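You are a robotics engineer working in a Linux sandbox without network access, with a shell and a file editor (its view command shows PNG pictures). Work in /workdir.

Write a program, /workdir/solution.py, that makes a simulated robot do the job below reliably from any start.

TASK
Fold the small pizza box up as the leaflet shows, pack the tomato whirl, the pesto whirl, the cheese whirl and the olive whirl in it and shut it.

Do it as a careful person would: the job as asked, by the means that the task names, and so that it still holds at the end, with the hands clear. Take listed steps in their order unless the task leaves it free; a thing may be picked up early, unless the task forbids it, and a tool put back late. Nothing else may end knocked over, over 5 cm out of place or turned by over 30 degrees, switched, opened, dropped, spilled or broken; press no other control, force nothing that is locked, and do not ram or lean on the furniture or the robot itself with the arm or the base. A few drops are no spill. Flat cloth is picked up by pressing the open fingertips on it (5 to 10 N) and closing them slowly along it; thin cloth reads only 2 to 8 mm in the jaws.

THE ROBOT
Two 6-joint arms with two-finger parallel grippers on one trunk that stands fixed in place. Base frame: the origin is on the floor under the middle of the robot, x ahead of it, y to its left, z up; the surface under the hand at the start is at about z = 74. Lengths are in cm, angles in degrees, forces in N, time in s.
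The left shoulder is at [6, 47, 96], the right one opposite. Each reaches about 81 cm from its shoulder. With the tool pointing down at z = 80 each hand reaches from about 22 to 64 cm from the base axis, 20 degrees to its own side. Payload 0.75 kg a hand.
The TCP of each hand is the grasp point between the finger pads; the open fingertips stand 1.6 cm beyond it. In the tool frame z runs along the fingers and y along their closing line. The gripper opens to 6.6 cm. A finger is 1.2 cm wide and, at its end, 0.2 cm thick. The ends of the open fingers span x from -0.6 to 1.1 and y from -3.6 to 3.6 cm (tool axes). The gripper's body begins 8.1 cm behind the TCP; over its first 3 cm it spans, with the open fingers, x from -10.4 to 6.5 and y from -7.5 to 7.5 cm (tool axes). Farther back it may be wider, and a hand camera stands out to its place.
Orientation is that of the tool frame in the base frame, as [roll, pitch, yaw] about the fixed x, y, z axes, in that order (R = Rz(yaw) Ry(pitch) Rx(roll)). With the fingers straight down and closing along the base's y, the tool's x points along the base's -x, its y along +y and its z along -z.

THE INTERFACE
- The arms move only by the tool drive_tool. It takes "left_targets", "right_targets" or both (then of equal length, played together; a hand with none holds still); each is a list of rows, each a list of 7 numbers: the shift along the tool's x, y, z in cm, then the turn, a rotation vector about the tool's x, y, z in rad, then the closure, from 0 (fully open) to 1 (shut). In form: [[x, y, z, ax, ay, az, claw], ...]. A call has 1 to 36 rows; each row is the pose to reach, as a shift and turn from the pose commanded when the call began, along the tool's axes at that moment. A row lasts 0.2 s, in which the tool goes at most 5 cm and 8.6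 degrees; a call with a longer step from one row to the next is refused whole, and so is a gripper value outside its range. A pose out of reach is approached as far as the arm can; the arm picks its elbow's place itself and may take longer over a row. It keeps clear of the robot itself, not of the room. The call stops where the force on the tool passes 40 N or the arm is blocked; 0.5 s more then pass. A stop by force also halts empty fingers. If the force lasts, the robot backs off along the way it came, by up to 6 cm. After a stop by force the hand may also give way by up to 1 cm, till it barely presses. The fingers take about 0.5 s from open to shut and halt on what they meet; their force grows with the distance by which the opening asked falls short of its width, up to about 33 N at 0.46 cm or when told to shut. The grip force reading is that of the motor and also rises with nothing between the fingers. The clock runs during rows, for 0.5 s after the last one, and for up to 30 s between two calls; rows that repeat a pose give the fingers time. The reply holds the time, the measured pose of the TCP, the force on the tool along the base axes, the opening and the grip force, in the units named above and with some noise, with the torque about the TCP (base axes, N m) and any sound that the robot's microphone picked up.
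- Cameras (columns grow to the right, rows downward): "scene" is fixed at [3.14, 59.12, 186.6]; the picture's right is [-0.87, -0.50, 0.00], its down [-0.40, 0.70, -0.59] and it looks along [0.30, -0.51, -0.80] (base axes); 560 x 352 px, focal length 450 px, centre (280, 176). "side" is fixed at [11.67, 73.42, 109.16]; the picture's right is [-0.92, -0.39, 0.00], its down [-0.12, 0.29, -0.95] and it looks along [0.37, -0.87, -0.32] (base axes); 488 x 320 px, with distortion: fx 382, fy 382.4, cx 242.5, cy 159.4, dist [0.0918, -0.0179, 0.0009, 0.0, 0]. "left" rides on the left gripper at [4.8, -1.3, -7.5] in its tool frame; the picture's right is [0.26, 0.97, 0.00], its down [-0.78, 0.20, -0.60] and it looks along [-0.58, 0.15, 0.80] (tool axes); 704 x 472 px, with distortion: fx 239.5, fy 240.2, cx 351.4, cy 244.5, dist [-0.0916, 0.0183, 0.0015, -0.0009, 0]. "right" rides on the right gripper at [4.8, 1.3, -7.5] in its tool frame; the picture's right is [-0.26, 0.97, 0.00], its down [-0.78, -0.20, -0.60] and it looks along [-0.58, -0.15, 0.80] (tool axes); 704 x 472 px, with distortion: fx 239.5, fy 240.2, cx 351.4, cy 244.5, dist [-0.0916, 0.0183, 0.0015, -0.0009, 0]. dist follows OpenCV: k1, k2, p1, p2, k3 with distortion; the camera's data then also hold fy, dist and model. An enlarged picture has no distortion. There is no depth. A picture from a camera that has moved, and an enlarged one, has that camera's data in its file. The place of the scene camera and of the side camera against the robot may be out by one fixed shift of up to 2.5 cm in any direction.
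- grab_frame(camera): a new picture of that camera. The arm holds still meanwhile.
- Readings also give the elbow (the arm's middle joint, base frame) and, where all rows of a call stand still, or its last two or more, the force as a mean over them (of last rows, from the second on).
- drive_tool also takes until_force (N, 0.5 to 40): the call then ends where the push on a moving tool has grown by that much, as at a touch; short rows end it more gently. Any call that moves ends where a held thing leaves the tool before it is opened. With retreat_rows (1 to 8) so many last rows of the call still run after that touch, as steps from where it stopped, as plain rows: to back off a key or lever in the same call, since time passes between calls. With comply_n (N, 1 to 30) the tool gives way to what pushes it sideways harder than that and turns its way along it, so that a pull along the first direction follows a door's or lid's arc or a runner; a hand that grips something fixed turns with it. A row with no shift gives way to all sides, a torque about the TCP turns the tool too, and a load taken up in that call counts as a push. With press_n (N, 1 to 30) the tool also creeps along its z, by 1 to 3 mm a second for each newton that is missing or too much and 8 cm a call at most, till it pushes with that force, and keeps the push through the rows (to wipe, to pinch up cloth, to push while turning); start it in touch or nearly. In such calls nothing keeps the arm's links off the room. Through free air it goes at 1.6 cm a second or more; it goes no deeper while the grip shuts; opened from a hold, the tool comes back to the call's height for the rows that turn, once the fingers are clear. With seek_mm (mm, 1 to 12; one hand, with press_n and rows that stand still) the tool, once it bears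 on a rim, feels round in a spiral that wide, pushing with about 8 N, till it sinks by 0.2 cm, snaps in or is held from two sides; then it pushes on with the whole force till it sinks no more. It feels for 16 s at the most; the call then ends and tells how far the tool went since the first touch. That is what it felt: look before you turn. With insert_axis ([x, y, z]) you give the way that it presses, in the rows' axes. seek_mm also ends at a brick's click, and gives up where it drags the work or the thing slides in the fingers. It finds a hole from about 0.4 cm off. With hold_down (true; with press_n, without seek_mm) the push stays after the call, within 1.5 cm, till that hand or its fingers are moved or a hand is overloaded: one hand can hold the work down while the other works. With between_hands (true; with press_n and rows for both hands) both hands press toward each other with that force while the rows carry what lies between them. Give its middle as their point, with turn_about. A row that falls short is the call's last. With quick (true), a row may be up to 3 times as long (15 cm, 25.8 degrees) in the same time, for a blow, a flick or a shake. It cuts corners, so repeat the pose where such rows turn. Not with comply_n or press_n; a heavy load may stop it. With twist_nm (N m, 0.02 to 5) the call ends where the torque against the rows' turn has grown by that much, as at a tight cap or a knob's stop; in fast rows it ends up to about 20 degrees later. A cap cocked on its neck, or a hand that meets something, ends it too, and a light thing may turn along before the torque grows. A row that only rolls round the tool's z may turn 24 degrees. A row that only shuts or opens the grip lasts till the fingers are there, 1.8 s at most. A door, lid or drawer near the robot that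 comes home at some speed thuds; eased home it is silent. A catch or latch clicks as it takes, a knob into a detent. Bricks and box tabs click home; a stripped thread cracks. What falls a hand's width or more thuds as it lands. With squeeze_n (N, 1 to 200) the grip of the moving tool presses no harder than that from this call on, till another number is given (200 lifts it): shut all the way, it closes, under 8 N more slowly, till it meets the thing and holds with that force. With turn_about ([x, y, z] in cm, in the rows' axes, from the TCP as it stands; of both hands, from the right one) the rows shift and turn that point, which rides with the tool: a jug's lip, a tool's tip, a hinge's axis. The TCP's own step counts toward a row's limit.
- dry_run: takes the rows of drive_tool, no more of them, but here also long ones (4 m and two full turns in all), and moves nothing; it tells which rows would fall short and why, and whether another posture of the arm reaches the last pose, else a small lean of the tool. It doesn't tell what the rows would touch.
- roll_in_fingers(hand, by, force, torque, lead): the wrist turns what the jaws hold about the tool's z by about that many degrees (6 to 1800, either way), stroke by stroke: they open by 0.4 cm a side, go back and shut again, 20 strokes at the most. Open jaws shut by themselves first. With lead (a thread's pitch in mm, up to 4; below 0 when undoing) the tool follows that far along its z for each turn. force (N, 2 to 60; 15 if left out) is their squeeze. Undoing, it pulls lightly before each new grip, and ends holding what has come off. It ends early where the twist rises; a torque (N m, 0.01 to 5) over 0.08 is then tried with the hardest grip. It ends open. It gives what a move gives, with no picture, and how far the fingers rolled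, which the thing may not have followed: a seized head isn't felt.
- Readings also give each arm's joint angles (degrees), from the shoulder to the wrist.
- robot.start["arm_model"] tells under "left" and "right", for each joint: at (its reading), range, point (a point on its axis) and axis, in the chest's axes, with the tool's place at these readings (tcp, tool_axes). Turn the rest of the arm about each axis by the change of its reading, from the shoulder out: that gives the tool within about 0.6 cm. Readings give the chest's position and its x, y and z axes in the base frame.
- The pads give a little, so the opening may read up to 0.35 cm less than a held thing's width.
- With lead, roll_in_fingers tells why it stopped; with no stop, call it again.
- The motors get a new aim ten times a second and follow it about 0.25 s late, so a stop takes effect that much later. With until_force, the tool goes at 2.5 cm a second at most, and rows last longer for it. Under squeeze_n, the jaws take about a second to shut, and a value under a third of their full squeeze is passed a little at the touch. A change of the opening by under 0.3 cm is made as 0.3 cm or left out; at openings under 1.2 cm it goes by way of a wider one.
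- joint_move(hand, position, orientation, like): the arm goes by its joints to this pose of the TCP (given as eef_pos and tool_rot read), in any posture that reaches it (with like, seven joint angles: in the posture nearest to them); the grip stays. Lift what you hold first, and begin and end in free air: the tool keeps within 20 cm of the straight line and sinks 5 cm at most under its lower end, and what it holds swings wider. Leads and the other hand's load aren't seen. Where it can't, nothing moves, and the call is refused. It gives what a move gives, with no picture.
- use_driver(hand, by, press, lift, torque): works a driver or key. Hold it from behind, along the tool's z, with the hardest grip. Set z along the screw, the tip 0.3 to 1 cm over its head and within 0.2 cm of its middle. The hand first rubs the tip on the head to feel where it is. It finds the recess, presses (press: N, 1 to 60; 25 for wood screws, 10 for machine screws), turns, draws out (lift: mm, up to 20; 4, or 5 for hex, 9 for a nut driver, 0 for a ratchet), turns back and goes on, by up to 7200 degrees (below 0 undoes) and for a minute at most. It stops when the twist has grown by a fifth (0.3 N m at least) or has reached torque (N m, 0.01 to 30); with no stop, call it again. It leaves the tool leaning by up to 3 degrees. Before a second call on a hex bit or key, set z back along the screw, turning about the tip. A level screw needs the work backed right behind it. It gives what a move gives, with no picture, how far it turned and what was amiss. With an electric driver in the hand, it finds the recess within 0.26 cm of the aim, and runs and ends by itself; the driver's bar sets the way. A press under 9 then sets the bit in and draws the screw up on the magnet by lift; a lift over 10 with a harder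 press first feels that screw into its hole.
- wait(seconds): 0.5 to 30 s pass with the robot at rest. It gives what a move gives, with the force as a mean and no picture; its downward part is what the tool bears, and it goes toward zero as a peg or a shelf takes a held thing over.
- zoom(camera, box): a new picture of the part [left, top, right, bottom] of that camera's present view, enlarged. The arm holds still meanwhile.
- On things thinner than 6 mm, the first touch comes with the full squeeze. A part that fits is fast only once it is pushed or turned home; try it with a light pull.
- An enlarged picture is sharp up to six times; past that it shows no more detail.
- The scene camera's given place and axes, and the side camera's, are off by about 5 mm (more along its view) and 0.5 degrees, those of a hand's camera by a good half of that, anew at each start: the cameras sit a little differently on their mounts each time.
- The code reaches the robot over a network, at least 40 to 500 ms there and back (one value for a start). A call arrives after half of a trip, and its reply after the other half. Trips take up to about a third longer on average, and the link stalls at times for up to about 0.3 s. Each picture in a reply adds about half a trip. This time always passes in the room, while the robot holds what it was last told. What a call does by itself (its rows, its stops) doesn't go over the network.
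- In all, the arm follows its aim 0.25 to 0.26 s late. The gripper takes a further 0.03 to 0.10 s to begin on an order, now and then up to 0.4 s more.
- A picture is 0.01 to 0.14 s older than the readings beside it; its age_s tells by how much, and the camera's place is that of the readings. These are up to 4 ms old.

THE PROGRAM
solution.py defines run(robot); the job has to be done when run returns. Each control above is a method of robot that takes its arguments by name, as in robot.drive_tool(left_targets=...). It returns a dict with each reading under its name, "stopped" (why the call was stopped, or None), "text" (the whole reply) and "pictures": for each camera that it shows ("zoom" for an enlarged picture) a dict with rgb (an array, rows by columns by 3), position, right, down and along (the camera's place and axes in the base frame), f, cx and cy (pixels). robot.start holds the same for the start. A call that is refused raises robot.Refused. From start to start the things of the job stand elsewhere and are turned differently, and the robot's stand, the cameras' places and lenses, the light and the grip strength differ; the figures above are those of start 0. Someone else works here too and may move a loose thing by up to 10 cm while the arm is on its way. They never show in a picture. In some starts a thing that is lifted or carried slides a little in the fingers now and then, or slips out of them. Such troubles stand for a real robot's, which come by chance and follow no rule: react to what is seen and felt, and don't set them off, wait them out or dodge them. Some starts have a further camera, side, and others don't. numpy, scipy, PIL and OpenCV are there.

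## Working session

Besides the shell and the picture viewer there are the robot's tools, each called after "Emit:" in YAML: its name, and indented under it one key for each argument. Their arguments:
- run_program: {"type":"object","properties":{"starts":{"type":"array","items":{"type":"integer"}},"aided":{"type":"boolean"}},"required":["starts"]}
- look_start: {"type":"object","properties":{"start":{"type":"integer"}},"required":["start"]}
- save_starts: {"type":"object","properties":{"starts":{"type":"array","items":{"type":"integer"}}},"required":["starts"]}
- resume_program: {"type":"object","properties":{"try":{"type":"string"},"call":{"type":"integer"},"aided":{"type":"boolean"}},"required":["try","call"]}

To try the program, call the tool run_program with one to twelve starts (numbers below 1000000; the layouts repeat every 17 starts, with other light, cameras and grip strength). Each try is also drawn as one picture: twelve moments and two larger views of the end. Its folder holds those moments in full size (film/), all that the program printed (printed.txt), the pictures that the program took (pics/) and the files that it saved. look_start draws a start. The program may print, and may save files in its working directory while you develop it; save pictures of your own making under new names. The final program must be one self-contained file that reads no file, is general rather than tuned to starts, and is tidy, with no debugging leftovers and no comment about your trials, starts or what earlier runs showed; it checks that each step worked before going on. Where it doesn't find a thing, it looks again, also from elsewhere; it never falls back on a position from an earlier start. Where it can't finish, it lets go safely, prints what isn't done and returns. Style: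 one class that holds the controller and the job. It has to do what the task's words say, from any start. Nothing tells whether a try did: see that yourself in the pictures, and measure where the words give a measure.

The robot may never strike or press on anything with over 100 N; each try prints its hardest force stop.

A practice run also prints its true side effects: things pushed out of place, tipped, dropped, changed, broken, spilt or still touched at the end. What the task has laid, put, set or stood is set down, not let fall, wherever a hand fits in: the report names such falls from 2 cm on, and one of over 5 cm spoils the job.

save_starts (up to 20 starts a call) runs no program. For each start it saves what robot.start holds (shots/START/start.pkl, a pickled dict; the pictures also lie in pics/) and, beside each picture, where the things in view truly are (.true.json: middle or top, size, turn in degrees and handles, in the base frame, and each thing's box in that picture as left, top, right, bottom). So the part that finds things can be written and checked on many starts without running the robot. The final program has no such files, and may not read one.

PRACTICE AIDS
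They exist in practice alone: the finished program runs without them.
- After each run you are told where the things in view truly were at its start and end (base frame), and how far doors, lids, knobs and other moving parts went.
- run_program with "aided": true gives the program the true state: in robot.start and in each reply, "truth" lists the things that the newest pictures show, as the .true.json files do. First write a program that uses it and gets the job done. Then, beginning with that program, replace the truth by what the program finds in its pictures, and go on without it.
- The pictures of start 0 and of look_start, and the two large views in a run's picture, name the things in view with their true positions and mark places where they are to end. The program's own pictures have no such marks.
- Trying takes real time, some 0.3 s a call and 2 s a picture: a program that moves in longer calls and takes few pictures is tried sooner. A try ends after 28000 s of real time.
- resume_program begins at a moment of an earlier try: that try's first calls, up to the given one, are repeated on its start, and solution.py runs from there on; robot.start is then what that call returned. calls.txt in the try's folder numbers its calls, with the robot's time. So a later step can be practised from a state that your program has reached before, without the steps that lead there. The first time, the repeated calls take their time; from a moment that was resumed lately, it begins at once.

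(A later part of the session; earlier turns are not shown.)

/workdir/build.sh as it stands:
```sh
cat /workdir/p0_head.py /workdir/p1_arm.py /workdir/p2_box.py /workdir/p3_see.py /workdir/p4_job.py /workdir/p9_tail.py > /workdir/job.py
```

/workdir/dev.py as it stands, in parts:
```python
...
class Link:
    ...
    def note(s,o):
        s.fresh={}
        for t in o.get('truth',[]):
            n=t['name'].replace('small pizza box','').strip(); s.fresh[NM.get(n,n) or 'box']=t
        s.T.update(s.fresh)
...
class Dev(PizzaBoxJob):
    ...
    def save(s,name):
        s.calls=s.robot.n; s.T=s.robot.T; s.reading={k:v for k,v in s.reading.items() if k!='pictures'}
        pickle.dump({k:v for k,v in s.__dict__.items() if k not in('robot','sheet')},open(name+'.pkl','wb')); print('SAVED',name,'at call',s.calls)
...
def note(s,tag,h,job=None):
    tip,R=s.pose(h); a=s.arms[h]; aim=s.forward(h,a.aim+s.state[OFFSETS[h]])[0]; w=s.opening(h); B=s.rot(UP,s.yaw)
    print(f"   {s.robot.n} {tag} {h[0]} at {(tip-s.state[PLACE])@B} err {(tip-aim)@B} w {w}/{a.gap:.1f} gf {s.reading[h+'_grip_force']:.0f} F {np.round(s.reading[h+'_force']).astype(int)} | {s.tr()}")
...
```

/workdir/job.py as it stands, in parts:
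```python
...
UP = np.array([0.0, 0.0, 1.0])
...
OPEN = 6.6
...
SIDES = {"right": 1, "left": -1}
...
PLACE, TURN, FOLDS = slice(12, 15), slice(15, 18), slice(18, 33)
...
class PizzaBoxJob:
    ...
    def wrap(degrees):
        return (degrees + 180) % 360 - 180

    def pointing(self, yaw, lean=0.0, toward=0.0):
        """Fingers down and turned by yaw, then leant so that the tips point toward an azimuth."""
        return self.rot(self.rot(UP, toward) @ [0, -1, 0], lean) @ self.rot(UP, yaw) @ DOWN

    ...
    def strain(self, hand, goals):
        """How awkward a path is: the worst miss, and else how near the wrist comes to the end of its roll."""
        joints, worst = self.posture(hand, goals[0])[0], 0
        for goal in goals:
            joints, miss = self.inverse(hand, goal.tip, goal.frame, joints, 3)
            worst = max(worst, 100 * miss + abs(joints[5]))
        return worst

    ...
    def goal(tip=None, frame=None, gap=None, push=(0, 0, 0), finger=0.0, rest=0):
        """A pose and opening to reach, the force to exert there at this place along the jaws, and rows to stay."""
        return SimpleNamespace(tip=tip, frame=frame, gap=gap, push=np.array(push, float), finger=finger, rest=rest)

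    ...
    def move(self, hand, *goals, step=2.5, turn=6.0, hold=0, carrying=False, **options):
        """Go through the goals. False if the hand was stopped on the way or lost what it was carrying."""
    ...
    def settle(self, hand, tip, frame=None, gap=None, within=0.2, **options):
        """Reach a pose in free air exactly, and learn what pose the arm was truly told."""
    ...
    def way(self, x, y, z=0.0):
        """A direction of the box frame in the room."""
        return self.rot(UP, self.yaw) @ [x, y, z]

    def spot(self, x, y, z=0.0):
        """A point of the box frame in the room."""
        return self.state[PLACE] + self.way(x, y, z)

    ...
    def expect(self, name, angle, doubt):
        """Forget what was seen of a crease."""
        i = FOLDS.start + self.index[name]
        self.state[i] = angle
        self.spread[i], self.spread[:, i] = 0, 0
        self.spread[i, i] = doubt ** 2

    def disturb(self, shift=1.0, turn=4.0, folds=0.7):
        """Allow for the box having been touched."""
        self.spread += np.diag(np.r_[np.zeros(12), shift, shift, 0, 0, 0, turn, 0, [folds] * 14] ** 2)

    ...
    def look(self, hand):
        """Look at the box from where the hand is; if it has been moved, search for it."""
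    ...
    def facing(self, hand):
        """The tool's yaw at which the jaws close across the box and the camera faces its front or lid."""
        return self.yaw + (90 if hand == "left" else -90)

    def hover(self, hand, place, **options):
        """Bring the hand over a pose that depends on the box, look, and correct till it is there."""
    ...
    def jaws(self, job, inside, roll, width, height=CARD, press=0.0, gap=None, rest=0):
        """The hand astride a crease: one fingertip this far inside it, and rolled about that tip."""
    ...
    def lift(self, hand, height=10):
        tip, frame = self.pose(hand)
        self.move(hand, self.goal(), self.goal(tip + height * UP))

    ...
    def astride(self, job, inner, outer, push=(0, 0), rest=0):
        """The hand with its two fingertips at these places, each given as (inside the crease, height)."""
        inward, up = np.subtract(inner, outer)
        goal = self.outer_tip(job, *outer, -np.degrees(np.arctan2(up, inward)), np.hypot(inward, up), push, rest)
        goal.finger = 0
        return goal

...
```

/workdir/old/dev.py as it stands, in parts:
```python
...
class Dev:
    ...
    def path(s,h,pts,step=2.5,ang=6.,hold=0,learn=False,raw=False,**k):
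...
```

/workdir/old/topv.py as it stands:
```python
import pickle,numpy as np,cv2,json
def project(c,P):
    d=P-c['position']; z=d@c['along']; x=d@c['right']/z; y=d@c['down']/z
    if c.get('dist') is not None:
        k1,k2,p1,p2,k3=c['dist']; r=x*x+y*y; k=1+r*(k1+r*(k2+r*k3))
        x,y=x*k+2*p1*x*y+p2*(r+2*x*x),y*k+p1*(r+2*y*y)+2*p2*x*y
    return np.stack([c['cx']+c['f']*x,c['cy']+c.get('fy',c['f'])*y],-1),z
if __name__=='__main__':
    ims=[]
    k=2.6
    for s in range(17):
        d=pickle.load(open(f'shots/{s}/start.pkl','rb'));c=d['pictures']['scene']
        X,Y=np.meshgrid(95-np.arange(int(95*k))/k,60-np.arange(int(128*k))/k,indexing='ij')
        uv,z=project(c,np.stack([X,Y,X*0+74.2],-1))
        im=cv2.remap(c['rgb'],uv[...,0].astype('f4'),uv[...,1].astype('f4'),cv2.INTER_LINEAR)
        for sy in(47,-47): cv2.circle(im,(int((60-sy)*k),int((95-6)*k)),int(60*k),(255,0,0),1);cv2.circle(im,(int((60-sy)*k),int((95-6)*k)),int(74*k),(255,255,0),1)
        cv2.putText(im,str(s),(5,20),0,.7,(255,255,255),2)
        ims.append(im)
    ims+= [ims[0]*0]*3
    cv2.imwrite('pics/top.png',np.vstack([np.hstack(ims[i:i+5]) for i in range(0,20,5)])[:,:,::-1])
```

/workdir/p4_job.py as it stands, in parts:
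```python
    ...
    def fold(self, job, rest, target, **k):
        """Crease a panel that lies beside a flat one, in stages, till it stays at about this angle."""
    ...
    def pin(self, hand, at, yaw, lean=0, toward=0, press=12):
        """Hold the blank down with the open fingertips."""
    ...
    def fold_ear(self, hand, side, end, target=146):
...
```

```bash
cd /workdir && ./lg 1 220 | sed 's/38.[0-9],15.[0-9],18[0-9] //'
```

```text
/workdir/runs/051_start7/
   247 over l at [ -0.03 -18.28   2.96] err [-0.03 -0.03 -0.14] w 4.52/4.5 gf 0 F [-9  1  6] |  rs=73 rfe=77 fr=27 ls=72 to=52 lfe=78 in=10
   248 over l at [ -0.04 -14.85   3.17] err [-0.04 -0.1  -0.08] w 4.52/4.5 gf 0 F [-8 -2  7] |  rs=73 rfe=77 fr=27 ls=72 to=52 lfe=78 in=10
   249 over l at [ -0.08 -13.31   4.01] err [-0.08 -0.16 -0.14] w 4.52/4.6 gf 0 F [-5  2  6] |  rs=73 rfe=77 fr=33 ls=72 to=61 lfe=78 in=13
   250 over l at [ -0.01 -10.92   5.11] err [-0.01 -0.17 -0.14] w 4.85/4.9 gf 0 F [  8   3 -10] |  rs=73 rfe=77 fr=47 ls=72 to=66 lfe=78 in=15
   251 over l at [-0.01 -9.07  6.22] err [-0.01 -0.37 -0.28] w 6.21/6.1 gf 1 F [ -4   6 -10] |  rs=72 rfe=82 fr=70 ls=72 to=53 lfe=82 in=13
   252 over l at [ 0.01 -8.54  6.09] err [ 0.01 -0.34 -0.16] w 5.77/5.8 gf 1 F [-5  6 -9] |  rs=72 rfe=86 fr=77 ls=72 to=50 lfe=85 in=13
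   253 over l at [-0.09 -8.12  5.38] err [-0.09 -0.27 -0.12] w 5.23/5.1 gf 1 F [-3  2 -5] |  rs=74 rfe=92 fr=76 ls=74 to=59 lfe=91 in=16
   254 over l at [-0.11 -7.61  5.11] err [-0.11  0.09  0.21] w 4.86/4.6 gf 3 F [1 0 3] |  rs=77 rfe=102 fr=81 ls=77 to=63 lfe=102 in=20
   255 over l at [-0.19 -7.25  4.98] err [-0.19  0.45  0.68] w 4.49/4.1 gf 9 F [-4  0 11] |  rs=81 rfe=110 fr=84 ls=81 to=64 lfe=110 in=25
   256 over l at [-0.12 -7.84  4.94] err [-0.12 -0.14  0.24] w 4.67/4.5 gf 4 F [ 2 -1  6] |  rs=81 rfe=97 fr=77 ls=82 to=70 lfe=95 in=21
   257 over l at [-0.16 -7.41  4.6 ] err [-0.16  0.09  0.2 ] w 4.38/4.2 gf 4 F [-3  1  5] |  rs=85 rfe=105 fr=83 ls=85 to=72 lfe=103 in=24
   258 over l at [-0.08 -7.6   4.43] err [-0.09 -0.35 -0.27] w 4.31/4.4 gf 3 F [5 0 8] |  rs=85 rfe=104 fr=82 ls=85 to=74 lfe=102 in=21
   259 over l at [-0.04 -7.15  4.01] err [-0.04 -0.1  -0.34] w 4.18/4.1 gf 5 F [-2  2  2] |  rs=90 rfe=110 fr=88 ls=90 to=80 lfe=107 in=21
   260 over l at [-0.1  -7.11  4.1 ] err [-0.1  -0.06  0.35] w 3.9/3.8 gf 2 F [-14  10  22] |  rs=92 rfe=110 fr=89 ls=91 to=80 lfe=107 in=25
   !! 261 ['stopped in row 5 (left hand): the force on the tool passed its limit at 40 N (the readings are from after the ']
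   261 over l at [-0.17 -6.94  4.15] err [0. 0. 0.] w 3.94/3.1 gf 3 F [ 6 -5 -1] |  rs=91 rfe=100 fr=88 ls=88 to=79 lfe=92 in=31
   262 pinch l at [-0.22 -7.03  4.06] err [-0.05 -0.1  -0.1 ] w 1.33/0.5 gf 18 F [ 9 -6  1] | 38.9,14.3,185  rs=90 rfe=90 fr=90 ls=90 to=98 lfe=90 in=60
SAVED pinch at call 262
   263 free l at [-0.06 -8.02 10.37] err [-0.06  0.13  0.37] w 3.07/3.0 gf 0 F [ 3 -3 -6] | 38.5,16.6,186  rs=78 rfe=78 fr=51 ls=79 to=54 lfe=79 in=30
SAVED front at call 263
```

```bash
cd /workdir && cat > solution.py <<'E'
import sys
sys.path.insert(0,'/workdir')
from dev import *
@guard
def run(robot):
    d=Dev(robot,'051_start7/pinch.pkl')
    job=SimpleNamespace(hand='left',panel='front',at=(0,-8.65),outer=1)
    d.state[PLACE]+=d.way(0,1.1)
    for inner,outer,press in [((2.2,3.6),(-0.2,3.4),0),((2.6,2.8),(-0.2,2.8),3),((2.2,2),(-0.2,2),3),((1.9,1.7),(-0.2,1.7),3),((1.6,1.6),(-0.2,1.6),3),((1.3,1.6),(-0.2,1.6),3),((1,1.6),(-0.2,1.6),3),((0.7,1.6),(-0.2,1.6),3)]:
        d.move('left',d.astride(job,inner,outer,(0,press)),step=0.6,hold=2); d.note('in','left')
    d.move('left',d.goal(gap=0.3),hold=3); d.note('pinch','left')
    d.save('pinch')
    d.move('left', d.astride(job, (2, 1.5), (-1, 1.5), rest=2), d.astride(job, (2, 10), (-1, 10)))
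    d.note('free','left')
    d.save('front')
E
```

```text
(no output)
```

Emit:
resume_program:
  try: "051_start7"
  call: 262
  aided: true

```text
start 7: the program ran to its end; ended at 549 s after 11 calls; force stops 1, the hardest at 40 N; side effects: none; picture: runs/052_start7/film.png
truly, at the start (base frame, cm): small pizza box middle [41.1, 7.8, 74.1], turned -177.0 degrees; tomato whirl middle [35.7, -35.6, 75.5], turned -81.0 degrees; small pizza box inside top [41.1, 7.7, 74.3], turned -177.0 degrees; pesto whirl middle [37.1, -44.1, 75.5], turned -11.0 degrees; cheese whirl middle [44.2, -34.2, 75.5], turned 59.0 degrees; olive whirl middle [45.6, -42.7, 75.5], turned 129.0 degrees; small pizza box right back ear middle [31.0, -3.9, 74.1], turned to 0.0 degrees (shut 90.0, open 0.0); small pizza box right side middle [30.4, 7.3, 74.1], turned to -0.0 degrees (shut 90.0, open 0.0); small pizza box back wall middle [41.7, -3.4, 74.1], turned to -0.0 degrees (shut 90.0, open 0.0); small pizza box right lid wing middle [32.6, -14.9, 74.1], turned to 0.0 degrees (shut 90.0, open 0.0); small pizza box lid middle [42.2, -14.1, 74.1], turned to 0.0 degrees (shut 90.0, open 0.0); small pizza box right front ear middle [29.8, 18.5, 74.1], turned to -0.0 degrees (shut 90.0, open 0.0); small pizza box left back ear middle [52.4, -2.8, 74.1], turned to 0.0 degrees (shut 90.0, open 0.0); small pizza box front wall middle [40.5, 19.0, 74.1], turned to -0.0 degrees (shut 90.0, open 0.0); small pizza box left side middle [51.8, 8.4, 74.1], turned to -0.0 degrees (shut 90.0, open 0.0); small baking tray middle [40.7, -39.2, 74.5], turned -81.0 degrees
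truly, at the end (base frame, cm): small pizza box middle [38.7, 15.3, 74.2], turned -174.0 degrees; tomato whirl middle [35.7, -35.6, 75.5], turned -81.0 degrees; small pizza box inside top [38.7, 15.1, 74.3], turned -174.0 degrees; pesto whirl middle [37.1, -44.1, 75.5], turned -11.0 degrees; cheese whirl middle [44.2, -34.2, 75.5], turned 59.0 degrees; olive whirl middle [45.6, -42.7, 75.5], turned 129.0 degrees; small pizza box back wall middle [39.9, 4.1, 74.2], turned to -0.0 degrees (shut 90.0, open 0.0); small pizza box inner wall middle [37.7, 24.8, 80.2], turned to 41.2 degrees (shut 90.0, open 0.0); small pizza box wall top middle [37.5, 27.0, 78.5], turned to 54.2 degrees (shut 90.0, open 0.0); small pizza box left side middle [47.3, 16.2, 76.7], turned to 79.4 degrees (shut 90.0, open 0.0); small pizza box front wall middle [37.6, 25.5, 76.1], turned to 51.0 degrees (shut 90.0, open 0.0); small pizza box left front ear middle [43.5, 24.7, 77.2], turned to 78.9 degrees (shut 90.0, open 0.0); small pizza box right side middle [30.1, 14.4, 76.7], turned to 77.7 degrees (shut 90.0, open 0.0); small pizza box left back ear middle [48.5, 5.1, 76.6], turned to -0.9 degrees (shut 90.0, open 0.0); small pizza box right back ear middle [31.2, 3.3, 76.6], turned to 0.6 degrees (shut 90.0, open 0.0); small pizza box right front ear middle [31.9, 23.6, 77.3], turned to 77.6 degrees (shut 90.0, open 0.0)
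truly, parts that move: small pizza box right back ear turns from 90 (shut) to 0 (open) degrees: 0 at the start, 0 to 0.6 on the way, 0.6 at the end; small pizza box right side turns from 90 (shut) to 0 (open) degrees: -0 at the start, -0 to 91.6 on the way, 77.7 at the end; small pizza box back wall turns from 90 (shut) to 0 (open) degrees: -0 at the start, -0 to 0.3 on the way, -0 at the end; small pizza box right lid wing turns from 90 (shut) to 0 (open) degrees: 0 at the start, 0 to 0 on the way, 0 at the end; small pizza box lid turns from 90 (shut) to 0 (open) degrees: 0 at the start, 0 to 0 on the way, 0 at the end; small pizza box right front ear turns from 90 (shut) to 0 (open) degrees: -0 at the start, -0 to 110.4 on the way, 77.6 at the end; small pizza box left back ear turns from 90 (shut) to 0 (open) degrees: 0 at the start, -1 to 0 on the way, -0.9 at the end; small pizza box front wall turns from 90 (shut) to 0 (open) degrees: -0 at the start, -0 to 90.1 on the way, 51 at the end
```

```bash
cd /workdir && ./lg 1 220 | sed 's/38.[0-9],15.[0-9],18[0-9] //'
```

```text
/workdir/runs/052_start7/
   263 in l at [-0.16 -7.67  3.88] err [-0.16 -0.02  0.38] w 2.4/2.4 gf 2 F [-10   9   6] | 38.8,14.3,185  rs=89 rfe=91 fr=89 ls=89 to=90 lfe=91 in=43
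   264 in l at [-0.1  -7.55  3.11] err [-0.1  -0.1   0.31] w 2.76/2.8 gf 2 F [-8  8  6] | 38.8,14.3,186  rs=89 rfe=89 fr=88 ls=89 to=86 lfe=89 in=56
   265 in l at [ 0.06 -7.79  1.96] err [ 0.06 -0.14 -0.04] w 2.45/2.4 gf 1 F [-2  0  5] | 38.8,14.4,186  rs=90 rfe=90 fr=89 ls=90 to=96 lfe=90 in=60
   !! 266 ['stopped in row 3 (left hand): the held thing left the tool; the commanded pose is now the measured one']
   267 in l at [ 0.07 -7.84  1.81] err [ 0.07 -0.04  0.11] w 2.07/2.1 gf 21 F [-4  2 13] | 38.8,14.4,186  rs=90 rfe=90 fr=89 ls=90 to=95 lfe=90 in=66
   268 in l at [ 0.02 -7.83  1.81] err [0.02 0.12 0.21] w 2.08/1.8 gf 14 F [-1 -1 18] | 38.8,14.4,186  rs=90 rfe=90 fr=89 ls=90 to=94 lfe=90 in=66
   269 in l at [ 0.02 -7.83  1.81] err [0.02 0.27 0.21] w 2.05/1.5 gf 22 F [ 4 -6  7] | 38.8,14.4,186  rs=90 rfe=90 fr=89 ls=90 to=94 lfe=90 in=67
   270 in l at [ 0.05 -7.86  1.85] err [0.05 0.39 0.25] w 2.04/1.2 gf 21 F [  8 -11   0] | 38.8,14.4,186  rs=90 rfe=90 fr=89 ls=90 to=93 lfe=90 in=68
   271 in l at [-0.09 -8.12  1.84] err [-0.09  0.28  0.24] w 1.95/0.9 gf 20 F [ 10 -10   0] | 38.9,14.6,186  rs=89 rfe=90 fr=89 ls=89 to=90 lfe=90 in=73
   272 pinch l at [-0.14 -8.07  1.92] err [-0.14  0.33  0.32] w 1.92/0.3 gf 19 F [ 2 -4 -4] | 38.9,14.6,186  rs=89 rfe=90 fr=89 ls=89 to=88 lfe=90 in=75
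SAVED pinch at call 272
   273 free l at [ 0.01 -8.14 10.13] err [0.01 0.01 0.13] w 2.97/3.0 gf 0 F [ 4 -3 -6] |  rs=78 rfe=78 fr=51 ls=79 to=54 lfe=79 in=41
SAVED front at call 273
```

```bash
cd /workdir
cat > solution.py <<'E'
import sys
sys.path.insert(0,'/workdir')
from dev import *
@guard
def run(robot):
    d=Dev(robot,'051_start7/pinch.pkl')
    job=SimpleNamespace(hand='left',panel='front',at=(0,-8.65),outer=1)
    d.state[PLACE]+=d.way(0,1.1)
    for inner,outer,press in [((2.2,3.6),(-0.2,3.4),0),((2.9,2.6),(-0.2,2.6),3),((2.9,1),(-0.9,1.7),3)]:
        d.move('left',d.astride(job,inner,outer,(0,press)),step=0.6,hold=2); d.note('in','left')
    for u,roll in zip(np.linspace(2.6,0.7,8),np.linspace(11,-1,8)):
        r=np.radians(roll); z=1.0+(2.6-u)*0.1
        w=(u+0.15)*np.cos(r)+(5.25-z)*np.sin(max(r,0))
        d.move('left',d.jaws(job,u,roll,w,z,gap=w-0.3),hold=2); d.note('in','left')
    d.move('left',d.goal(gap=0.3),hold=3); d.note('pinch','left')
    d.save('pinch')
    d.move('left', d.astride(job, (2, 1.5), (-1, 1.5), rest=2), d.astride(job, (2, 10), (-1, 10)))
    d.note('free','left')
    d.save('front')
E
```

```text
(no output)
```

Emit:
resume_program:
  try: "051_start7"
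  call: 262
  aided: true

```text
start 7: the program ran to its end; ended at 556 s after 13 calls; force stops 0; side effects: none; picture: runs/053_start7/film.png
truly, at the start (base frame, cm): small pizza box middle [41.1, 7.8, 74.1], turned -177.0 degrees; tomato whirl middle [35.7, -35.6, 75.5], turned -81.0 degrees; small pizza box inside top [41.1, 7.7, 74.3], turned -177.0 degrees; pesto whirl middle [37.1, -44.1, 75.5], turned -11.0 degrees; cheese whirl middle [44.2, -34.2, 75.5], turned 59.0 degrees; olive whirl middle [45.6, -42.7, 75.5], turned 129.0 degrees; small pizza box right back ear middle [31.0, -3.9, 74.1], turned to 0.0 degrees (shut 90.0, open 0.0); small pizza box right side middle [30.4, 7.3, 74.1], turned to -0.0 degrees (shut 90.0, open 0.0); small pizza box back wall middle [41.7, -3.4, 74.1], turned to -0.0 degrees (shut 90.0, open 0.0); small pizza box right lid wing middle [32.6, -14.9, 74.1], turned to 0.0 degrees (shut 90.0, open 0.0); small pizza box lid middle [42.2, -14.1, 74.1], turned to 0.0 degrees (shut 90.0, open 0.0); small pizza box right front ear middle [29.8, 18.5, 74.1], turned to -0.0 degrees (shut 90.0, open 0.0); small pizza box left back ear middle [52.4, -2.8, 74.1], turned to 0.0 degrees (shut 90.0, open 0.0); small pizza box front wall middle [40.5, 19.0, 74.1], turned to -0.0 degrees (shut 90.0, open 0.0); small pizza box left side middle [51.8, 8.4, 74.1], turned to -0.0 degrees (shut 90.0, open 0.0); small baking tray middle [40.7, -39.2, 74.5], turned -81.0 degrees
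truly, at the end (base frame, cm): small pizza box middle [38.9, 14.4, 74.2], turned -174.0 degrees; tomato whirl middle [35.7, -35.6, 75.5], turned -81.0 degrees; small pizza box inside top [38.9, 14.2, 74.3], turned -174.0 degrees; pesto whirl middle [37.1, -44.1, 75.5], turned -11.0 degrees; cheese whirl middle [44.2, -34.2, 75.5], turned 59.0 degrees; olive whirl middle [45.6, -42.7, 75.5], turned 129.0 degrees; small pizza box wall top middle [38.0, 22.7, 79.3], turned to 75.2 degrees (shut 90.0, open 0.0); small pizza box back wall middle [40.2, 3.2, 74.2], turned to -0.2 degrees (shut 90.0, open 0.0); small pizza box inner wall middle [38.0, 22.3, 76.9], turned to 103.8 degrees (shut 90.0, open 0.0); small pizza box front wall middle [37.9, 23.0, 76.7], turned to 89.6 degrees (shut 90.0, open 0.0); small pizza box right side middle [30.7, 13.4, 76.7], turned to 88.5 degrees (shut 90.0, open 0.0); small pizza box left side middle [47.1, 15.3, 76.7], turned to 88.5 degrees (shut 90.0, open 0.0); small pizza box right back ear middle [32.0, 2.3, 76.7], turned to 0.5 degrees (shut 90.0, open 0.0); small pizza box right front ear middle [32.7, 22.1, 76.8], turned to 89.6 degrees (shut 90.0, open 0.0); small pizza box left back ear middle [48.4, 4.2, 76.7], turned to -1.0 degrees (shut 90.0, open 0.0); small pizza box lid middle [41.4, -7.4, 74.1], turned to 0.2 degrees (shut 90.0, open 0.0)
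truly, parts that move: small pizza box right back ear turns from 90 (shut) to 0 (open) degrees: 0 at the start, 0 to 0.5 on the way, 0.5 at the end; small pizza box right side turns from 90 (shut) to 0 (open) degrees: -0 at the start, -0 to 90.2 on the way, 88.5 at the end; small pizza box back wall turns from 90 (shut) to 0 (open) degrees: -0 at the start, -0.6 to 0.3 on the way, -0.2 at the end; small pizza box right lid wing turns from 90 (shut) to 0 (open) degrees: 0 at the start, 0 to 0.2 on the way, 0.2 at the end; small pizza box lid turns from 90 (shut) to 0 (open) degrees: 0 at the start, 0 to 0.2 on the way, 0.2 at the end; small pizza box right front ear turns from 90 (shut) to 0 (open) degrees: -0 at the start, -0 to 89.6 on the way, 89.6 at the end; small pizza box left back ear turns from 90 (shut) to 0 (open) degrees: 0 at the start, -1 to 0 on the way, -1 at the end; small pizza box front wall turns from 90 (shut) to 0 (open) degrees: -0 at the start, -0 to 90.1 on the way, 89.6 at the end
```

```bash
cd /workdir && ./lg 1 220 | sed 's/38.[0-9],15.[0-9],18[0-9] //'
```

```text
/workdir/runs/053_start7/
   263 in l at [-0.13 -7.7   3.87] err [-0.13 -0.05  0.37] w 2.4/2.4 gf 2 F [-10   9   6] | 38.8,14.3,185  rs=89 fr=89 ls=89 to=90 in=43
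   264 in l at [ 0.01 -7.45  2.72] err [ 0.01 -0.15  0.12] w 3.01/3.1 gf 3 F [-5  6  5] | 38.8,14.3,186  rs=89 fr=88 ls=89 to=89 in=54
   265 in l at [ 0.1  -7.66  1.36] err [ 0.1  -0.01  0.01] w 3.9/3.9 gf 2 F [-5  4  4] | 38.8,14.7,186  rs=89 fr=88 ls=89 to=87 in=62
   266 in l at [ 0.09 -7.77  1.47] err [0.09 0.   0.13] w 3.18/3.2 gf 3 F [-6  5 -4] | 38.9,14.4,186  rs=90 fr=89 ls=90 to=94 in=63
   267 in l at [-0.04 -7.84  1.66] err [-0.04  0.03  0.38] w 2.87/2.8 gf 1 F [ 10 -10   0] | 38.9,14.5,186  rs=89 fr=90 ls=89 to=89 in=67
   268 in l at [-0.03 -7.89  1.65] err [-0.03  0.06  0.42] w 2.29/2.4 gf 10 F [10 -9 -4] | 39.0,14.5,186  rs=89 fr=90 ls=89 to=88 in=74
   269 in l at [-0.05 -7.93  1.66] err [-0.05  0.1   0.46] w 2.16/2.1 gf 6 F [ 8 -8  0] | 39.0,14.4,186  rs=89 fr=89 ls=89 to=88 in=76
   270 in l at [-0.08 -7.97  1.71] err [-0.08  0.15  0.53] w 1.79/1.7 gf 7 F [10 -8  0] | 39.0,14.3,186  rs=88 fr=89 ls=88 to=79 in=88
   271 in l at [-0.15 -8.03  1.72] err [-0.15  0.16  0.55] w 1.41/1.3 gf 7 F [ 4 -3  0] | 39.0,14.2,186  rs=88 fr=89 ls=88 to=72 in=100
   272 in l at [-0.08 -8.14  1.6 ] err [-0.08  0.12  0.43] w 0.89/0.9 gf 8 F [ 9 -7  0] | 39.0,14.1,186  rs=88 fr=90 ls=88 to=73 in=107
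   273 in l at [-0.11 -8.2   1.6 ] err [-0.11  0.17  0.42] w 0.87/0.5 gf 13 F [ 11 -10   0] | 39.0,14.1,186  rs=88 fr=90 ls=88 to=73 in=107
   274 pinch l at [-0.02 -8.29  1.63] err [-0.02  0.09  0.45] w 0.84/0.3 gf 22 F [12 -9  0] | 39.0,14.2,186  rs=88 fr=90 ls=88 to=73 in=107
SAVED pinch at call 274
   275 free l at [ 0.1  -8.25 10.23] err [ 0.1  -0.1   0.23] w 3.04/3.0 gf 0 F [-2  2 -9] | 38.9,14.4,186  rs=88 fr=90 ls=88 to=75 in=104
SAVED front at call 275
```

```bash
cd /workdir
cat > solution.py <<'E'
import sys
sys.path.insert(0,'/workdir')
from dev import *
@guard
def run(robot):
    d=Dev(robot,'053_start7/front.pkl')
    for n,a in (('front',90),('top',80),('inner',100),('left side',89),('right side',89),('left front ear',90),('right front ear',90)): d.expect(n,a,1)
    d.disturb()
    d.hover('left',lambda:d.goal(d.spot(0,-8.1,12),d.pointing(d.facing('left')),OPEN))
    d.settle('left',d.spot(0,-8.1,6.5))
    d.move('left',d.goal(d.spot(0,-8.1,5.6)),step=0.4); d.note('on','left')
    for f in (5,10,15,20,25,30):
        d.move('left',d.goal(d.spot(0,-8.1,5.4),push=-f*UP),hold=2); d.note('push','left')
    d.lift('left',7); d.note('free','left')
    d.look('left')
    d.save('seated')
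E
```

```text
(no output)
```

Emit:
resume_program:
  try: "053_start7"
  call: 275
  aided: true

```text
start 7: the program ran to its end; ended at 574 s after 13 calls; force stops 1, the hardest at 40 N; side effects: none; picture: runs/054_start7/film.png
truly, at the start (base frame, cm): small pizza box middle [41.1, 7.8, 74.1], turned -177.0 degrees; tomato whirl middle [35.7, -35.6, 75.5], turned -81.0 degrees; small pizza box inside top [41.1, 7.7, 74.3], turned -177.0 degrees; pesto whirl middle [37.1, -44.1, 75.5], turned -11.0 degrees; cheese whirl middle [44.2, -34.2, 75.5], turned 59.0 degrees; olive whirl middle [45.6, -42.7, 75.5], turned 129.0 degrees; small pizza box right back ear middle [31.0, -3.9, 74.1], turned to 0.0 degrees (shut 90.0, open 0.0); small pizza box right side middle [30.4, 7.3, 74.1], turned to -0.0 degrees (shut 90.0, open 0.0); small pizza box back wall middle [41.7, -3.4, 74.1], turned to -0.0 degrees (shut 90.0, open 0.0); small pizza box right lid wing middle [32.6, -14.9, 74.1], turned to 0.0 degrees (shut 90.0, open 0.0); small pizza box lid middle [42.2, -14.1, 74.1], turned to 0.0 degrees (shut 90.0, open 0.0); small pizza box right front ear middle [29.8, 18.5, 74.1], turned to -0.0 degrees (shut 90.0, open 0.0); small pizza box left back ear middle [52.4, -2.8, 74.1], turned to 0.0 degrees (shut 90.0, open 0.0); small pizza box front wall middle [40.5, 19.0, 74.1], turned to -0.0 degrees (shut 90.0, open 0.0); small pizza box left side middle [51.8, 8.4, 74.1], turned to -0.0 degrees (shut 90.0, open 0.0); small baking tray middle [40.7, -39.2, 74.5], turned -81.0 degrees
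truly, at the end (base frame, cm): small pizza box middle [38.9, 14.4, 74.2], turned -174.0 degrees; tomato whirl middle [35.7, -35.6, 75.5], turned -81.0 degrees; small pizza box inside top [38.9, 14.2, 74.3], turned -174.0 degrees; pesto whirl middle [37.1, -44.1, 75.5], turned -11.0 degrees; cheese whirl middle [44.2, -34.2, 75.5], turned 59.0 degrees; olive whirl middle [45.6, -42.7, 75.5], turned 129.0 degrees; small pizza box back wall middle [40.2, 3.2, 74.2], turned to -0.2 degrees (shut 90.0, open 0.0); small pizza box wall top middle [37.9, 22.7, 79.2], turned to 90.7 degrees (shut 90.0, open 0.0); small pizza box right side middle [30.8, 13.5, 76.7], turned to 89.2 degrees (shut 90.0, open 0.0); small pizza box left side middle [47.0, 15.3, 76.7], turned to 89.2 degrees (shut 90.0, open 0.0); small pizza box right back ear middle [32.0, 2.4, 76.7], turned to 0.5 degrees (shut 90.0, open 0.0); small pizza box left back ear middle [48.3, 4.2, 76.7], turned to -1.0 degrees (shut 90.0, open 0.0); small pizza box inner wall middle [38.0, 22.3, 76.7], turned to 88.5 degrees (shut 90.0, open 0.0); small pizza box front wall middle [37.9, 23.0, 76.7], turned to 89.4 degrees (shut 90.0, open 0.0); small pizza box right front ear middle [32.7, 22.1, 76.7], turned to 89.6 degrees (shut 90.0, open 0.0); small pizza box lid middle [41.4, -7.4, 74.1], turned to 0.1 degrees (shut 90.0, open 0.0)
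truly, parts that move: small pizza box right back ear turns from 90 (shut) to 0 (open) degrees: 0 at the start, 0 to 0.5 on the way, 0.5 at the end; small pizza box right side turns from 90 (shut) to 0 (open) degrees: -0 at the start, -0 to 90.2 on the way, 89.2 at the end; small pizza box back wall turns from 90 (shut) to 0 (open) degrees: -0 at the start, -0.6 to 0.3 on the way, -0.2 at the end; small pizza box right lid wing turns from 90 (shut) to 0 (open) degrees: 0 at the start, 0 to 0.2 on the way, 0.2 at the end; small pizza box lid turns from 90 (shut) to 0 (open) degrees: 0 at the start, 0 to 0.2 on the way, 0.1 at the end; small pizza box right front ear turns from 90 (shut) to 0 (open) degrees: -0 at the start, -0 to 89.6 on the way, 89.6 at the end; small pizza box left back ear turns from 90 (shut) to 0 (open) degrees: 0 at the start, -1 to 0 on the way, -1 at the end; small pizza box front wall turns from 90 (shut) to 0 (open) degrees: -0 at the start, -0 to 90.1 on the way, 89.4 at the end
```

```bash
cd /workdir && ./lg 1 220 | sed 's/38.[0-9],15.[0-9],18[0-9] //'
```

```text
/workdir/runs/054_start7/
 277 look l ok 25/76 s1 box 39.1,14.2,186 err(0.2,-0.2,0) to=80/75
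   280 on l at [ 0.   -8.2   5.58] err [ 0.   -0.1  -0.02] w 6.6/6.6 gf 0 F [ 4 -2  5] | 38.9,14.4,186  rs=88 fr=90 ls=88 to=75 in=104
   !! 281 ['heard: click, click']
   281 push l at [ 0.   -8.14  5.5 ] err [ 0.   -0.04  0.1 ] w 6.6/6.6 gf 0 F [ 4 -1 15] | 38.9,14.4,186  rs=89 fr=90 ls=89 to=81 in=98
   282 push l at [-0.03 -8.17  5.5 ] err [-0.03 -0.07  0.1 ] w 6.6/6.6 gf 0 F [ 0  1 18] | 38.9,14.4,186  rs=89 fr=90 ls=89 to=82 in=97
   283 push l at [ 0.02 -8.21  5.39] err [ 0.02 -0.11 -0.01] w 6.6/6.6 gf 0 F [ 1  0 21] | 38.9,14.4,186  rs=89 fr=90 ls=89 to=86 in=93
   284 push l at [ 0.03 -8.14  5.39] err [ 0.03 -0.04 -0.01] w 6.6/6.6 gf 0 F [ 4 -2 28] | 38.9,14.4,186  rs=89 fr=90 ls=89 to=89 in=90
   285 push l at [ 0.   -8.12  5.39] err [ 0.   -0.02 -0.01] w 6.6/6.6 gf 0 F [ 4 -2 31] | 38.9,14.4,186  rs=89 fr=90 ls=89 to=90 in=89
   !! 286 ['stopped in row 3 (left hand): the force on the tool passed its limit at 40 N (the readings are from after the ']
   286 push l at [ 0.   -8.12  5.39] err [0. 0. 0.] w 6.59/6.6 gf 0 F [-3  2  3] | 38.9,14.4,186  rs=89 fr=90 ls=89 to=91 in=88
   287 free l at [-0.09 -8.07 12.52] err [-0.09  0.05  0.13] w 6.6/6.6 gf 0 F [-2  1 -8] | 38.9,14.4,186  rs=89 fr=89 ls=89 to=91 in=88
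 288 look l ok 26/75 s0 box 39.1,14.2,186 err(0.2,-0.2,0) to=80/91 in=100/88
SAVED seated at call 288
```

```bash
cd /workdir
cat >> p4_job.py <<'E'

    def hold_front(self, gap, height=2.5):
        """The left hand's jaws round the finished front wall."""
        return self.goal(self.spot(0, -8.28, height), self.pointing(self.yaw), gap)

    def shift(self, xy, yaw):
        """Slide the box to another place by its front wall."""
        self.hover("left", lambda: self.hold_front(OPEN, 12))
        goal = self.hold_front(3.5, 6.5)
        self.settle("left", goal.tip, goal.frame, goal.gap)
        self.move("left", self.hold_front(3.5), self.hold_front(0.6), hold=3)
        self.note('hold', 'left')
        start, turn, goals = self.state[PLACE].copy(), self.wrap(yaw - self.yaw), []
        for _ in range(6):
            self.state[PLACE] += np.r_[xy - start[:2], 0] / 6
            self.state[TURN.stop - 1] += turn / 6
            goals.append(self.hold_front(0.6))
        self.move("left", *goals, step=1, turn=3, hold=2)
        self.note('moved', 'left')
        self.move("left", self.hold_front(3.5), self.goal(rest=2), self.hold_front(OPEN, 12))
        self.disturb(0.5, 3)
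E
sh build.sh; cat > solution.py <<'E'
import sys
sys.path.insert(0,'/workdir')
from dev import *
@guard
def run(robot):
    d=Dev(robot,'054_start7/seated.pkl')
    for n in ('top','inner'): d.expect(n,90,0.3)
    d.lift('right',12); d.settle('right',np.array([38,-20,92.]),d.pointing(0))
    d.shift((38,18),180)
    d.pin('right',(0,26),180,15,-90)
    d.save('pin')
    for side in ('right','left'):
        d.fold_ear('left',side,1,156)
    d.look('left')
    d.lift('right')
    d.settle('left',np.array([38,28,92.]),d.pointing(0),OPEN)
    d.save('bears')
    job=SimpleNamespace(hand='right',panel='flap',creases=['flap'],at=(0,30.05),outer=1,width=4.3,home=None)
    job.outer=min((1,-1),key=lambda o:(setattr(job,'outer',o),d.strain('right',[d.jaws(job,2,r,OPEN) for r in (0,20,46)]))[1])
    print('outer',job.outer)
    d.fold(job,60,125)
    d.save('flap')
E
```

```text
(no output)
```

Emit:
resume_program:
  try: "054_start7"
  call: 288
  aided: true

```text
start 7: the program ran to its end; ended at 699 s after 53 calls; force stops 1, the hardest at 40 N; side effects: wj box lid is still touched; wj box flap is still touched; picture: runs/055_start7/film.png
truly, at the start (base frame, cm): small pizza box middle [41.1, 7.8, 74.1], turned -177.0 degrees; tomato whirl middle [35.7, -35.6, 75.5], turned -81.0 degrees; small pizza box inside top [41.1, 7.7, 74.3], turned -177.0 degrees; pesto whirl middle [37.1, -44.1, 75.5], turned -11.0 degrees; cheese whirl middle [44.2, -34.2, 75.5], turned 59.0 degrees; olive whirl middle [45.6, -42.7, 75.5], turned 129.0 degrees; small pizza box right back ear middle [31.0, -3.9, 74.1], turned to 0.0 degrees (shut 90.0, open 0.0); small pizza box right side middle [30.4, 7.3, 74.1], turned to -0.0 degrees (shut 90.0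, open 0.0); small pizza box back wall middle [41.7, -3.4, 74.1], turned to -0.0 degrees (shut 90.0, open 0.0); small pizza box right lid wing middle [32.6, -14.9, 74.1], turned to 0.0 degrees (shut 90.0, open 0.0); small pizza box lid middle [42.2, -14.1, 74.1], turned to 0.0 degrees (shut 90.0, open 0.0); small pizza box right front ear middle [29.8, 18.5, 74.1], turned to -0.0 degrees (shut 90.0, open 0.0); small pizza box left back ear middle [52.4, -2.8, 74.1], turned to 0.0 degrees (shut 90.0, open 0.0); small pizza box front wall middle [40.5, 19.0, 74.1], turned to -0.0 degrees (shut 90.0, open 0.0); small pizza box left side middle [51.8, 8.4, 74.1], turned to -0.0 degrees (shut 90.0, open 0.0); small baking tray middle [40.7, -39.2, 74.5], turned -81.0 degrees
truly, at the end (base frame, cm): small pizza box middle [38.0, 18.5, 74.2], turned -180.0 degrees; tomato whirl middle [35.7, -35.6, 75.5], turned -81.0 degrees; small pizza box inside top [38.0, 18.3, 74.3], turned -180.0 degrees; pesto whirl middle [37.1, -44.1, 75.5], turned -11.0 degrees; cheese whirl middle [44.2, -34.2, 75.5], turned 59.0 degrees; olive whirl middle [45.6, -42.7, 75.5], turned 129.0 degrees; small pizza box lid flap middle [38.0, -13.0, 75.7], turned to 47.1 degrees (shut 90.0, open 0.0); small pizza box lid middle [38.0, -3.4, 74.1], turned to -0.0 degrees (shut 90.0, open 0.0); small pizza box right lid wing middle [28.3, -3.8, 74.2], turned to 0.3 degrees (shut 90.0, open 0.0); small pizza box left lid wing middle [47.7, -3.8, 74.2], turned to 0.2 degrees (shut 90.0, open 0.0); small pizza box wall top middle [38.0, 26.8, 79.3], turned to 89.7 degrees (shut 90.0, open 0.0); small pizza box front wall middle [38.0, 27.2, 76.7], turned to 89.4 degrees (shut 90.0, open 0.0); small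 pizza box inner wall middle [38.0, 26.5, 76.7], turned to 89.5 degrees (shut 90.0, open 0.0); small pizza box left front ear middle [43.2, 26.8, 76.7], turned to 89.6 degrees (shut 90.0, open 0.0); small pizza box right front ear middle [32.7, 26.8, 76.7], turned to 89.6 degrees (shut 90.0, open 0.0); small pizza box back wall middle [38.0, 7.3, 74.1], turned to -0.0 degrees (shut 90.0, open 0.0)
truly, parts that move: small pizza box right back ear turns from 90 (shut) to 0 (open) degrees: 0 at the start, 0 to 151.8 on the way, 80.4 at the end; small pizza box right side turns from 90 (shut) to 0 (open) degrees: -0 at the start, -0 to 89.2 on the way, 89.2 at the end; small pizza box back wall turns from 90 (shut) to 0 (open) degrees: -0 at the start, -0.5 to -0 on the way, -0 at the end; small pizza box right lid wing turns from 90 (shut) to 0 (open) degrees: 0 at the start, 0 to 0.3 on the way, 0.3 at the end; small pizza box lid turns from 90 (shut) to 0 (open) degrees: 0 at the start, 0 to 0.2 on the way, -0 at the end; small pizza box right front ear turns from 90 (shut) to 0 (open) degrees: -0 at the start, -0 to 89.6 on the way, 89.6 at the end; small pizza box left back ear turns from 90 (shut) to 0 (open) degrees: 0 at the start, -1 to 152.6 on the way, 80.8 at the end; small pizza box front wall turns from 90 (shut) to 0 (open) degrees: -0 at the start, -0 to 89.6 on the way, 89.4 at the end
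```

```bash
cd /workdir && ./lg 1 220 | sed 's/rs=89 //; s/ls=89 //; s/fr=89 //; s/to=9[01] //; s/in=8[89]//; s/[lr]fe=90 //g'
```

```text
/workdir/runs/055_start7/
 294 look l ok 44/131 s2 box 39.1,14.2,186 err(0.2,-0.2,0) 
   297 hold l at [ 0.17 -8.34  2.46] err [ 0.17 -0.06 -0.04] w 0.88/0.6 gf 15 F [0 1 7] | 38.9,14.4,186  fr=90 in=90
   298 moved l at [ 0.04 -8.13  2.46] err [ 0.04  0.15 -0.04] w 0.88/0.6 gf 15 F [12 -8 -7] | 37.9,17.9,180  fr=90 in=90
 302 look r ok 45/90 s2 box 38.3,18.1,180 err(0.4,0.1,-0) 
   304 pin r at [-0.05 25.93  1.27] err [-0.05 -0.07  0.97] w 6.51/6.6 gf 0 F [-1 -2 32] | 37.9,18.0,180  in=90
SAVED pin at call 304
 306 look l ok 51/98 s1 box 38.3,18.0,180 err(0.4,0.0,-0) 
   309 fork l at [ 8.24 12.59  2.49] err [ 0.06 -0.   -0.12] w 0.6/0.6 gf 0 F [ 0 -1  3] | 37.9,18.0,180  in=90
   310 ear l at [ 6.95 12.39  2.8 ] err [0.11 0.01 0.16] w 0.62/0.6 gf 0 F [-10  15   3] | 37.9,18.0,180  rbe=16 in=90
   311 ear l at [ 5.3  11.33  2.71] err [0.18 0.04 0.04] w 0.62/0.6 gf 1 F [  6 -11  -4] | 37.9,18.0,180  rbe=44 in=90
   312 ear l at [4.17 9.64 2.65] err [ 0.07  0.11 -0.04] w 0.62/0.6 gf 0 F [  8 -12  -6] | 37.9,18.0,180  rbe=72 in=90
   313 ear l at [4.01 7.65 2.72] err [-0.    0.13  0.03] w 0.61/0.6 gf 0 F [ 11 -14  -6] | 37.9,18.0,180  rbe=98 in=90
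   314 ear l at [4.81 5.69 2.77] err [-0.04  0.03  0.1 ] w 0.61/0.6 gf 0 F [ 10 -12  -5] | 37.9,18.0,180  rbe=127 in=90
   315 ear l at [6.37 4.57 2.77] err [-0.09  0.14  0.13] w 0.6/0.6 gf 0 F [  8 -10  -7] | 37.9,18.0,180  rbe=152 in=90
 318 look l ok 58/115 s2 box 38.1,18.1,180 err(0.2,0.1,0) rbe=80/80
   322 fork l at [-8.31 12.69  2.84] err [-0.14  0.1   0.24] w 0.54/0.6 gf 0 F [ 7 -6  3] | 37.9,18.0,180  rbe=80 lfe=90
   323 ear l at [-6.96 12.33  2.53] err [-0.14 -0.07 -0.07] w 0.56/0.6 gf 0 F [ 21 -21  -5] | 37.9,18.0,180  rbe=80 lbe=15 lfe=90
   324 ear l at [-5.19 11.26  2.55] err [-0.1  -0.06 -0.03] w 0.56/0.6 gf 0 F [ 17 -18  -5] | 37.9,18.0,180  rbe=80 lbe=44 lfe=90
   325 ear l at [-4.12  9.57  2.57] err [-0.07  0.01 -0.  ] w 0.56/0.6 gf 0 F [ 15 -17  -5] | 37.9,18.0,180  rbe=80 lbe=71 lfe=90
   326 ear l at [-3.96  7.53  2.72] err [-0.02 -0.01  0.15] w 0.55/0.6 gf 0 F [ 15 -16  -5] | 37.9,18.0,180  rbe=80 lbe=99 lfe=90
   327 ear l at [-4.81  5.68  2.66] err [-0.03  0.    0.08] w 0.55/0.6 gf 0 F [ 11 -11  -5] | 37.9,18.0,180  rbe=80 lbe=126 lfe=90
   328 ear l at [-6.22  4.5   2.93] err [0.17 0.07 0.35] w 0.52/0.6 gf 0 F [-16  12   2] | 37.9,18.0,180  rbe=80 lbe=153 in=90
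 330 look l ok 65/142 s1 box 38.0,18.2,180 err(0.1,0.2,0) lbe=82/81
SAVED bears at call 334
outer 1
 336 look r ok 49/100 s4 box 38.2,18.2,180 err(0.2,0.1,0) 
   338 down r at [-0.14 30.66  0.39] err [-0.14  0.22  0.15] w 6.6/6.6 gf 0 F [ -9 -11  22] | 38.0,18.5,180  in=90
   339 shut r at [-0.09 30.58  0.57] err [-0.09  0.13  0.1 ] w 6.51/5.3 gf 6 F [ -8 -11  20] | 38.0,18.5,180  in=90 fl=9
   340 roll r at [-0.08 30.39  1.26] err [-0.08  0.12  0.09] w 6.31/5.9 gf 6 F [-4 -9 20] | 38.0,18.5,180  in=90 fl=28
   341 roll r at [-0.11 30.02  1.82] err [-0.11  0.13  0.07] w 5.91/5.6 gf 7 F [ -9 -16  19] | 38.0,18.5,180  in=90 fl=47
Traceback (most recent call last):
  File "/workdir/dev.py", line 59, in run
    try: f(robot)
  File "solution.py", line 21, in run
    d.fold(job,60,125)
  File "/workdir/job.py", line 766, in fold
    reached = self.prise(job, 41 if angle < 12 else 32 if angle < 22 else 46)
  File "/workdir/job.py", line 719, in prise
    held = self.move(hand, *goals, turn=3, carrying=True)
  File "/workdir/job.py", line 227, in move
    queue = self.steps(hand, self.plan(hand, goals, step, turn, hold))
  File "/workdir/job.py", line 200, in plan
    raise Stuck(f"the {hand} hand can't reach {np.round(at, 1)}")
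job.Stuck: the right hand can't reach [ 38.2 -11.2  76.2]
```

```bash
cd /workdir && cat > solution.py <<'E'
import sys
sys.path.insert(0,'/workdir')
from dev import *
def job_for(d,panel,at):
    job=SimpleNamespace(hand='right',panel=panel,creases=[panel],at=at,outer=1,width=4.3,home=None)
    job.outer=min((1,-1),key=lambda o:(setattr(job,'outer',o),d.strain('right',[d.jaws(job,2,r,OPEN) for r in (0,20,46)]))[1])
    print('outer',job.outer); return job
@guard
def run(robot):
    d=Dev(robot,'055_start7/bears.pkl')
    d.shift((38,14),180)
    d.settle('left',np.array([38,32,92.]),d.pointing(0),OPEN)
    d.save('shifted')
    d.fold(job_for(d,'flap',(0,30.05)),60,125)
    d.save('flap')
    for side,k in SIDES.items():
        d.fold(job_for(d,side+' wing',(7.7*k,24)),72,145)
        d.save(side+'wing')
E
```

```text
(no output)
```

Emit:
resume_program:
  try: "055_start7"
  call: 334
  aided: true

```text
start 7: the program ran to its end; ended at 961 s after 120 calls; force stops 0; side effects: none; picture: runs/056_start7/film.png
truly, at the start (base frame, cm): small pizza box middle [41.1, 7.8, 74.1], turned -177.0 degrees; tomato whirl middle [35.7, -35.6, 75.5], turned -81.0 degrees; small pizza box inside top [41.1, 7.7, 74.3], turned -177.0 degrees; pesto whirl middle [37.1, -44.1, 75.5], turned -11.0 degrees; cheese whirl middle [44.2, -34.2, 75.5], turned 59.0 degrees; olive whirl middle [45.6, -42.7, 75.5], turned 129.0 degrees; small pizza box right back ear middle [31.0, -3.9, 74.1], turned to 0.0 degrees (shut 90.0, open 0.0); small pizza box right side middle [30.4, 7.3, 74.1], turned to -0.0 degrees (shut 90.0, open 0.0); small pizza box back wall middle [41.7, -3.4, 74.1], turned to -0.0 degrees (shut 90.0, open 0.0); small pizza box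 right lid wing middle [32.6, -14.9, 74.1], turned to 0.0 degrees (shut 90.0, open 0.0); small pizza box lid middle [42.2, -14.1, 74.1], turned to 0.0 degrees (shut 90.0, open 0.0); small pizza box right front ear middle [29.8, 18.5, 74.1], turned to -0.0 degrees (shut 90.0, open 0.0); small pizza box left back ear middle [52.4, -2.8, 74.1], turned to 0.0 degrees (shut 90.0, open 0.0); small pizza box front wall middle [40.5, 19.0, 74.1], turned to -0.0 degrees (shut 90.0, open 0.0); small pizza box left side middle [51.8, 8.4, 74.1], turned to -0.0 degrees (shut 90.0, open 0.0); small baking tray middle [40.7, -39.2, 74.5], turned -81.0 degrees
truly, at the end (base frame, cm): small pizza box middle [37.7, 14.6, 74.2], turned 177.0 degrees; tomato whirl middle [35.7, -35.6, 75.5], turned -81.0 degrees; small pizza box inside top [37.7, 14.4, 74.3], turned 177.0 degrees; pesto whirl middle [37.1, -44.1, 75.5], turned -11.0 degrees; cheese whirl middle [44.2, -34.2, 75.5], turned 59.0 degrees; olive whirl middle [45.6, -42.7, 75.5], turned 129.0 degrees; small pizza box left lid wing middle [44.8, -8.0, 76.1], turned to 78.9 degrees (shut 90.0, open 0.0); small pizza box lid middle [36.7, -7.4, 74.1], turned to 0.0 degrees (shut 90.0, open 0.0); small pizza box lid flap middle [36.3, -16.4, 76.0], turned to 64.4 degrees (shut 90.0, open 0.0); small pizza box left back ear middle [42.6, 5.5, 76.7], turned to 80.5 degrees (shut 90.0, open 0.0); small pizza box wall top middle [38.0, 22.9, 79.3], turned to 88.8 degrees (shut 90.0, open 0.0); small pizza box back wall middle [37.2, 3.3, 74.2], turned to -0.0 degrees (shut 90.0, open 0.0); small pizza box front wall middle [38.1, 23.2, 76.7], turned to 89.4 degrees (shut 90.0, open 0.0); small pizza box right lid wing middle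 [28.5, -7.3, 76.1], turned to 76.8 degrees (shut 90.0, open 0.0); small pizza box inner wall middle [38.0, 22.5, 76.7], turned to 90.4 degrees (shut 90.0, open 0.0); small pizza box left front ear middle [43.3, 22.7, 76.7], turned to 89.6 degrees (shut 90.0, open 0.0)
truly, parts that move: small pizza box right back ear turns from 90 (shut) to 0 (open) degrees: 0 at the start, 0 to 151.8 on the way, 80.1 at the end; small pizza box right side turns from 90 (shut) to 0 (open) degrees: -0 at the start, -0 to 89.2 on the way, 89.2 at the end; small pizza box back wall turns from 90 (shut) to 0 (open) degrees: -0 at the start, -0.2 to -0 on the way, -0 at the end; small pizza box right lid wing turns from 90 (shut) to 0 (open) degrees: 0 at the start, 0 to 145.1 on the way, 76.8 at the end; small pizza box lid turns from 90 (shut) to 0 (open) degrees: 0 at the start, 0 to 0.2 on the way, 0 at the end; small pizza box right front ear turns from 90 (shut) to 0 (open) degrees: -0 at the start, -0 to 89.6 on the way, 89.6 at the end; small pizza box left back ear turns from 90 (shut) to 0 (open) degrees: 0 at the start, -1 to 152.6 on the way, 80.5 at the end; small pizza box front wall turns from 90 (shut) to 0 (open) degrees: -0 at the start, -0 to 89.5 on the way, 89.4 at the end
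```

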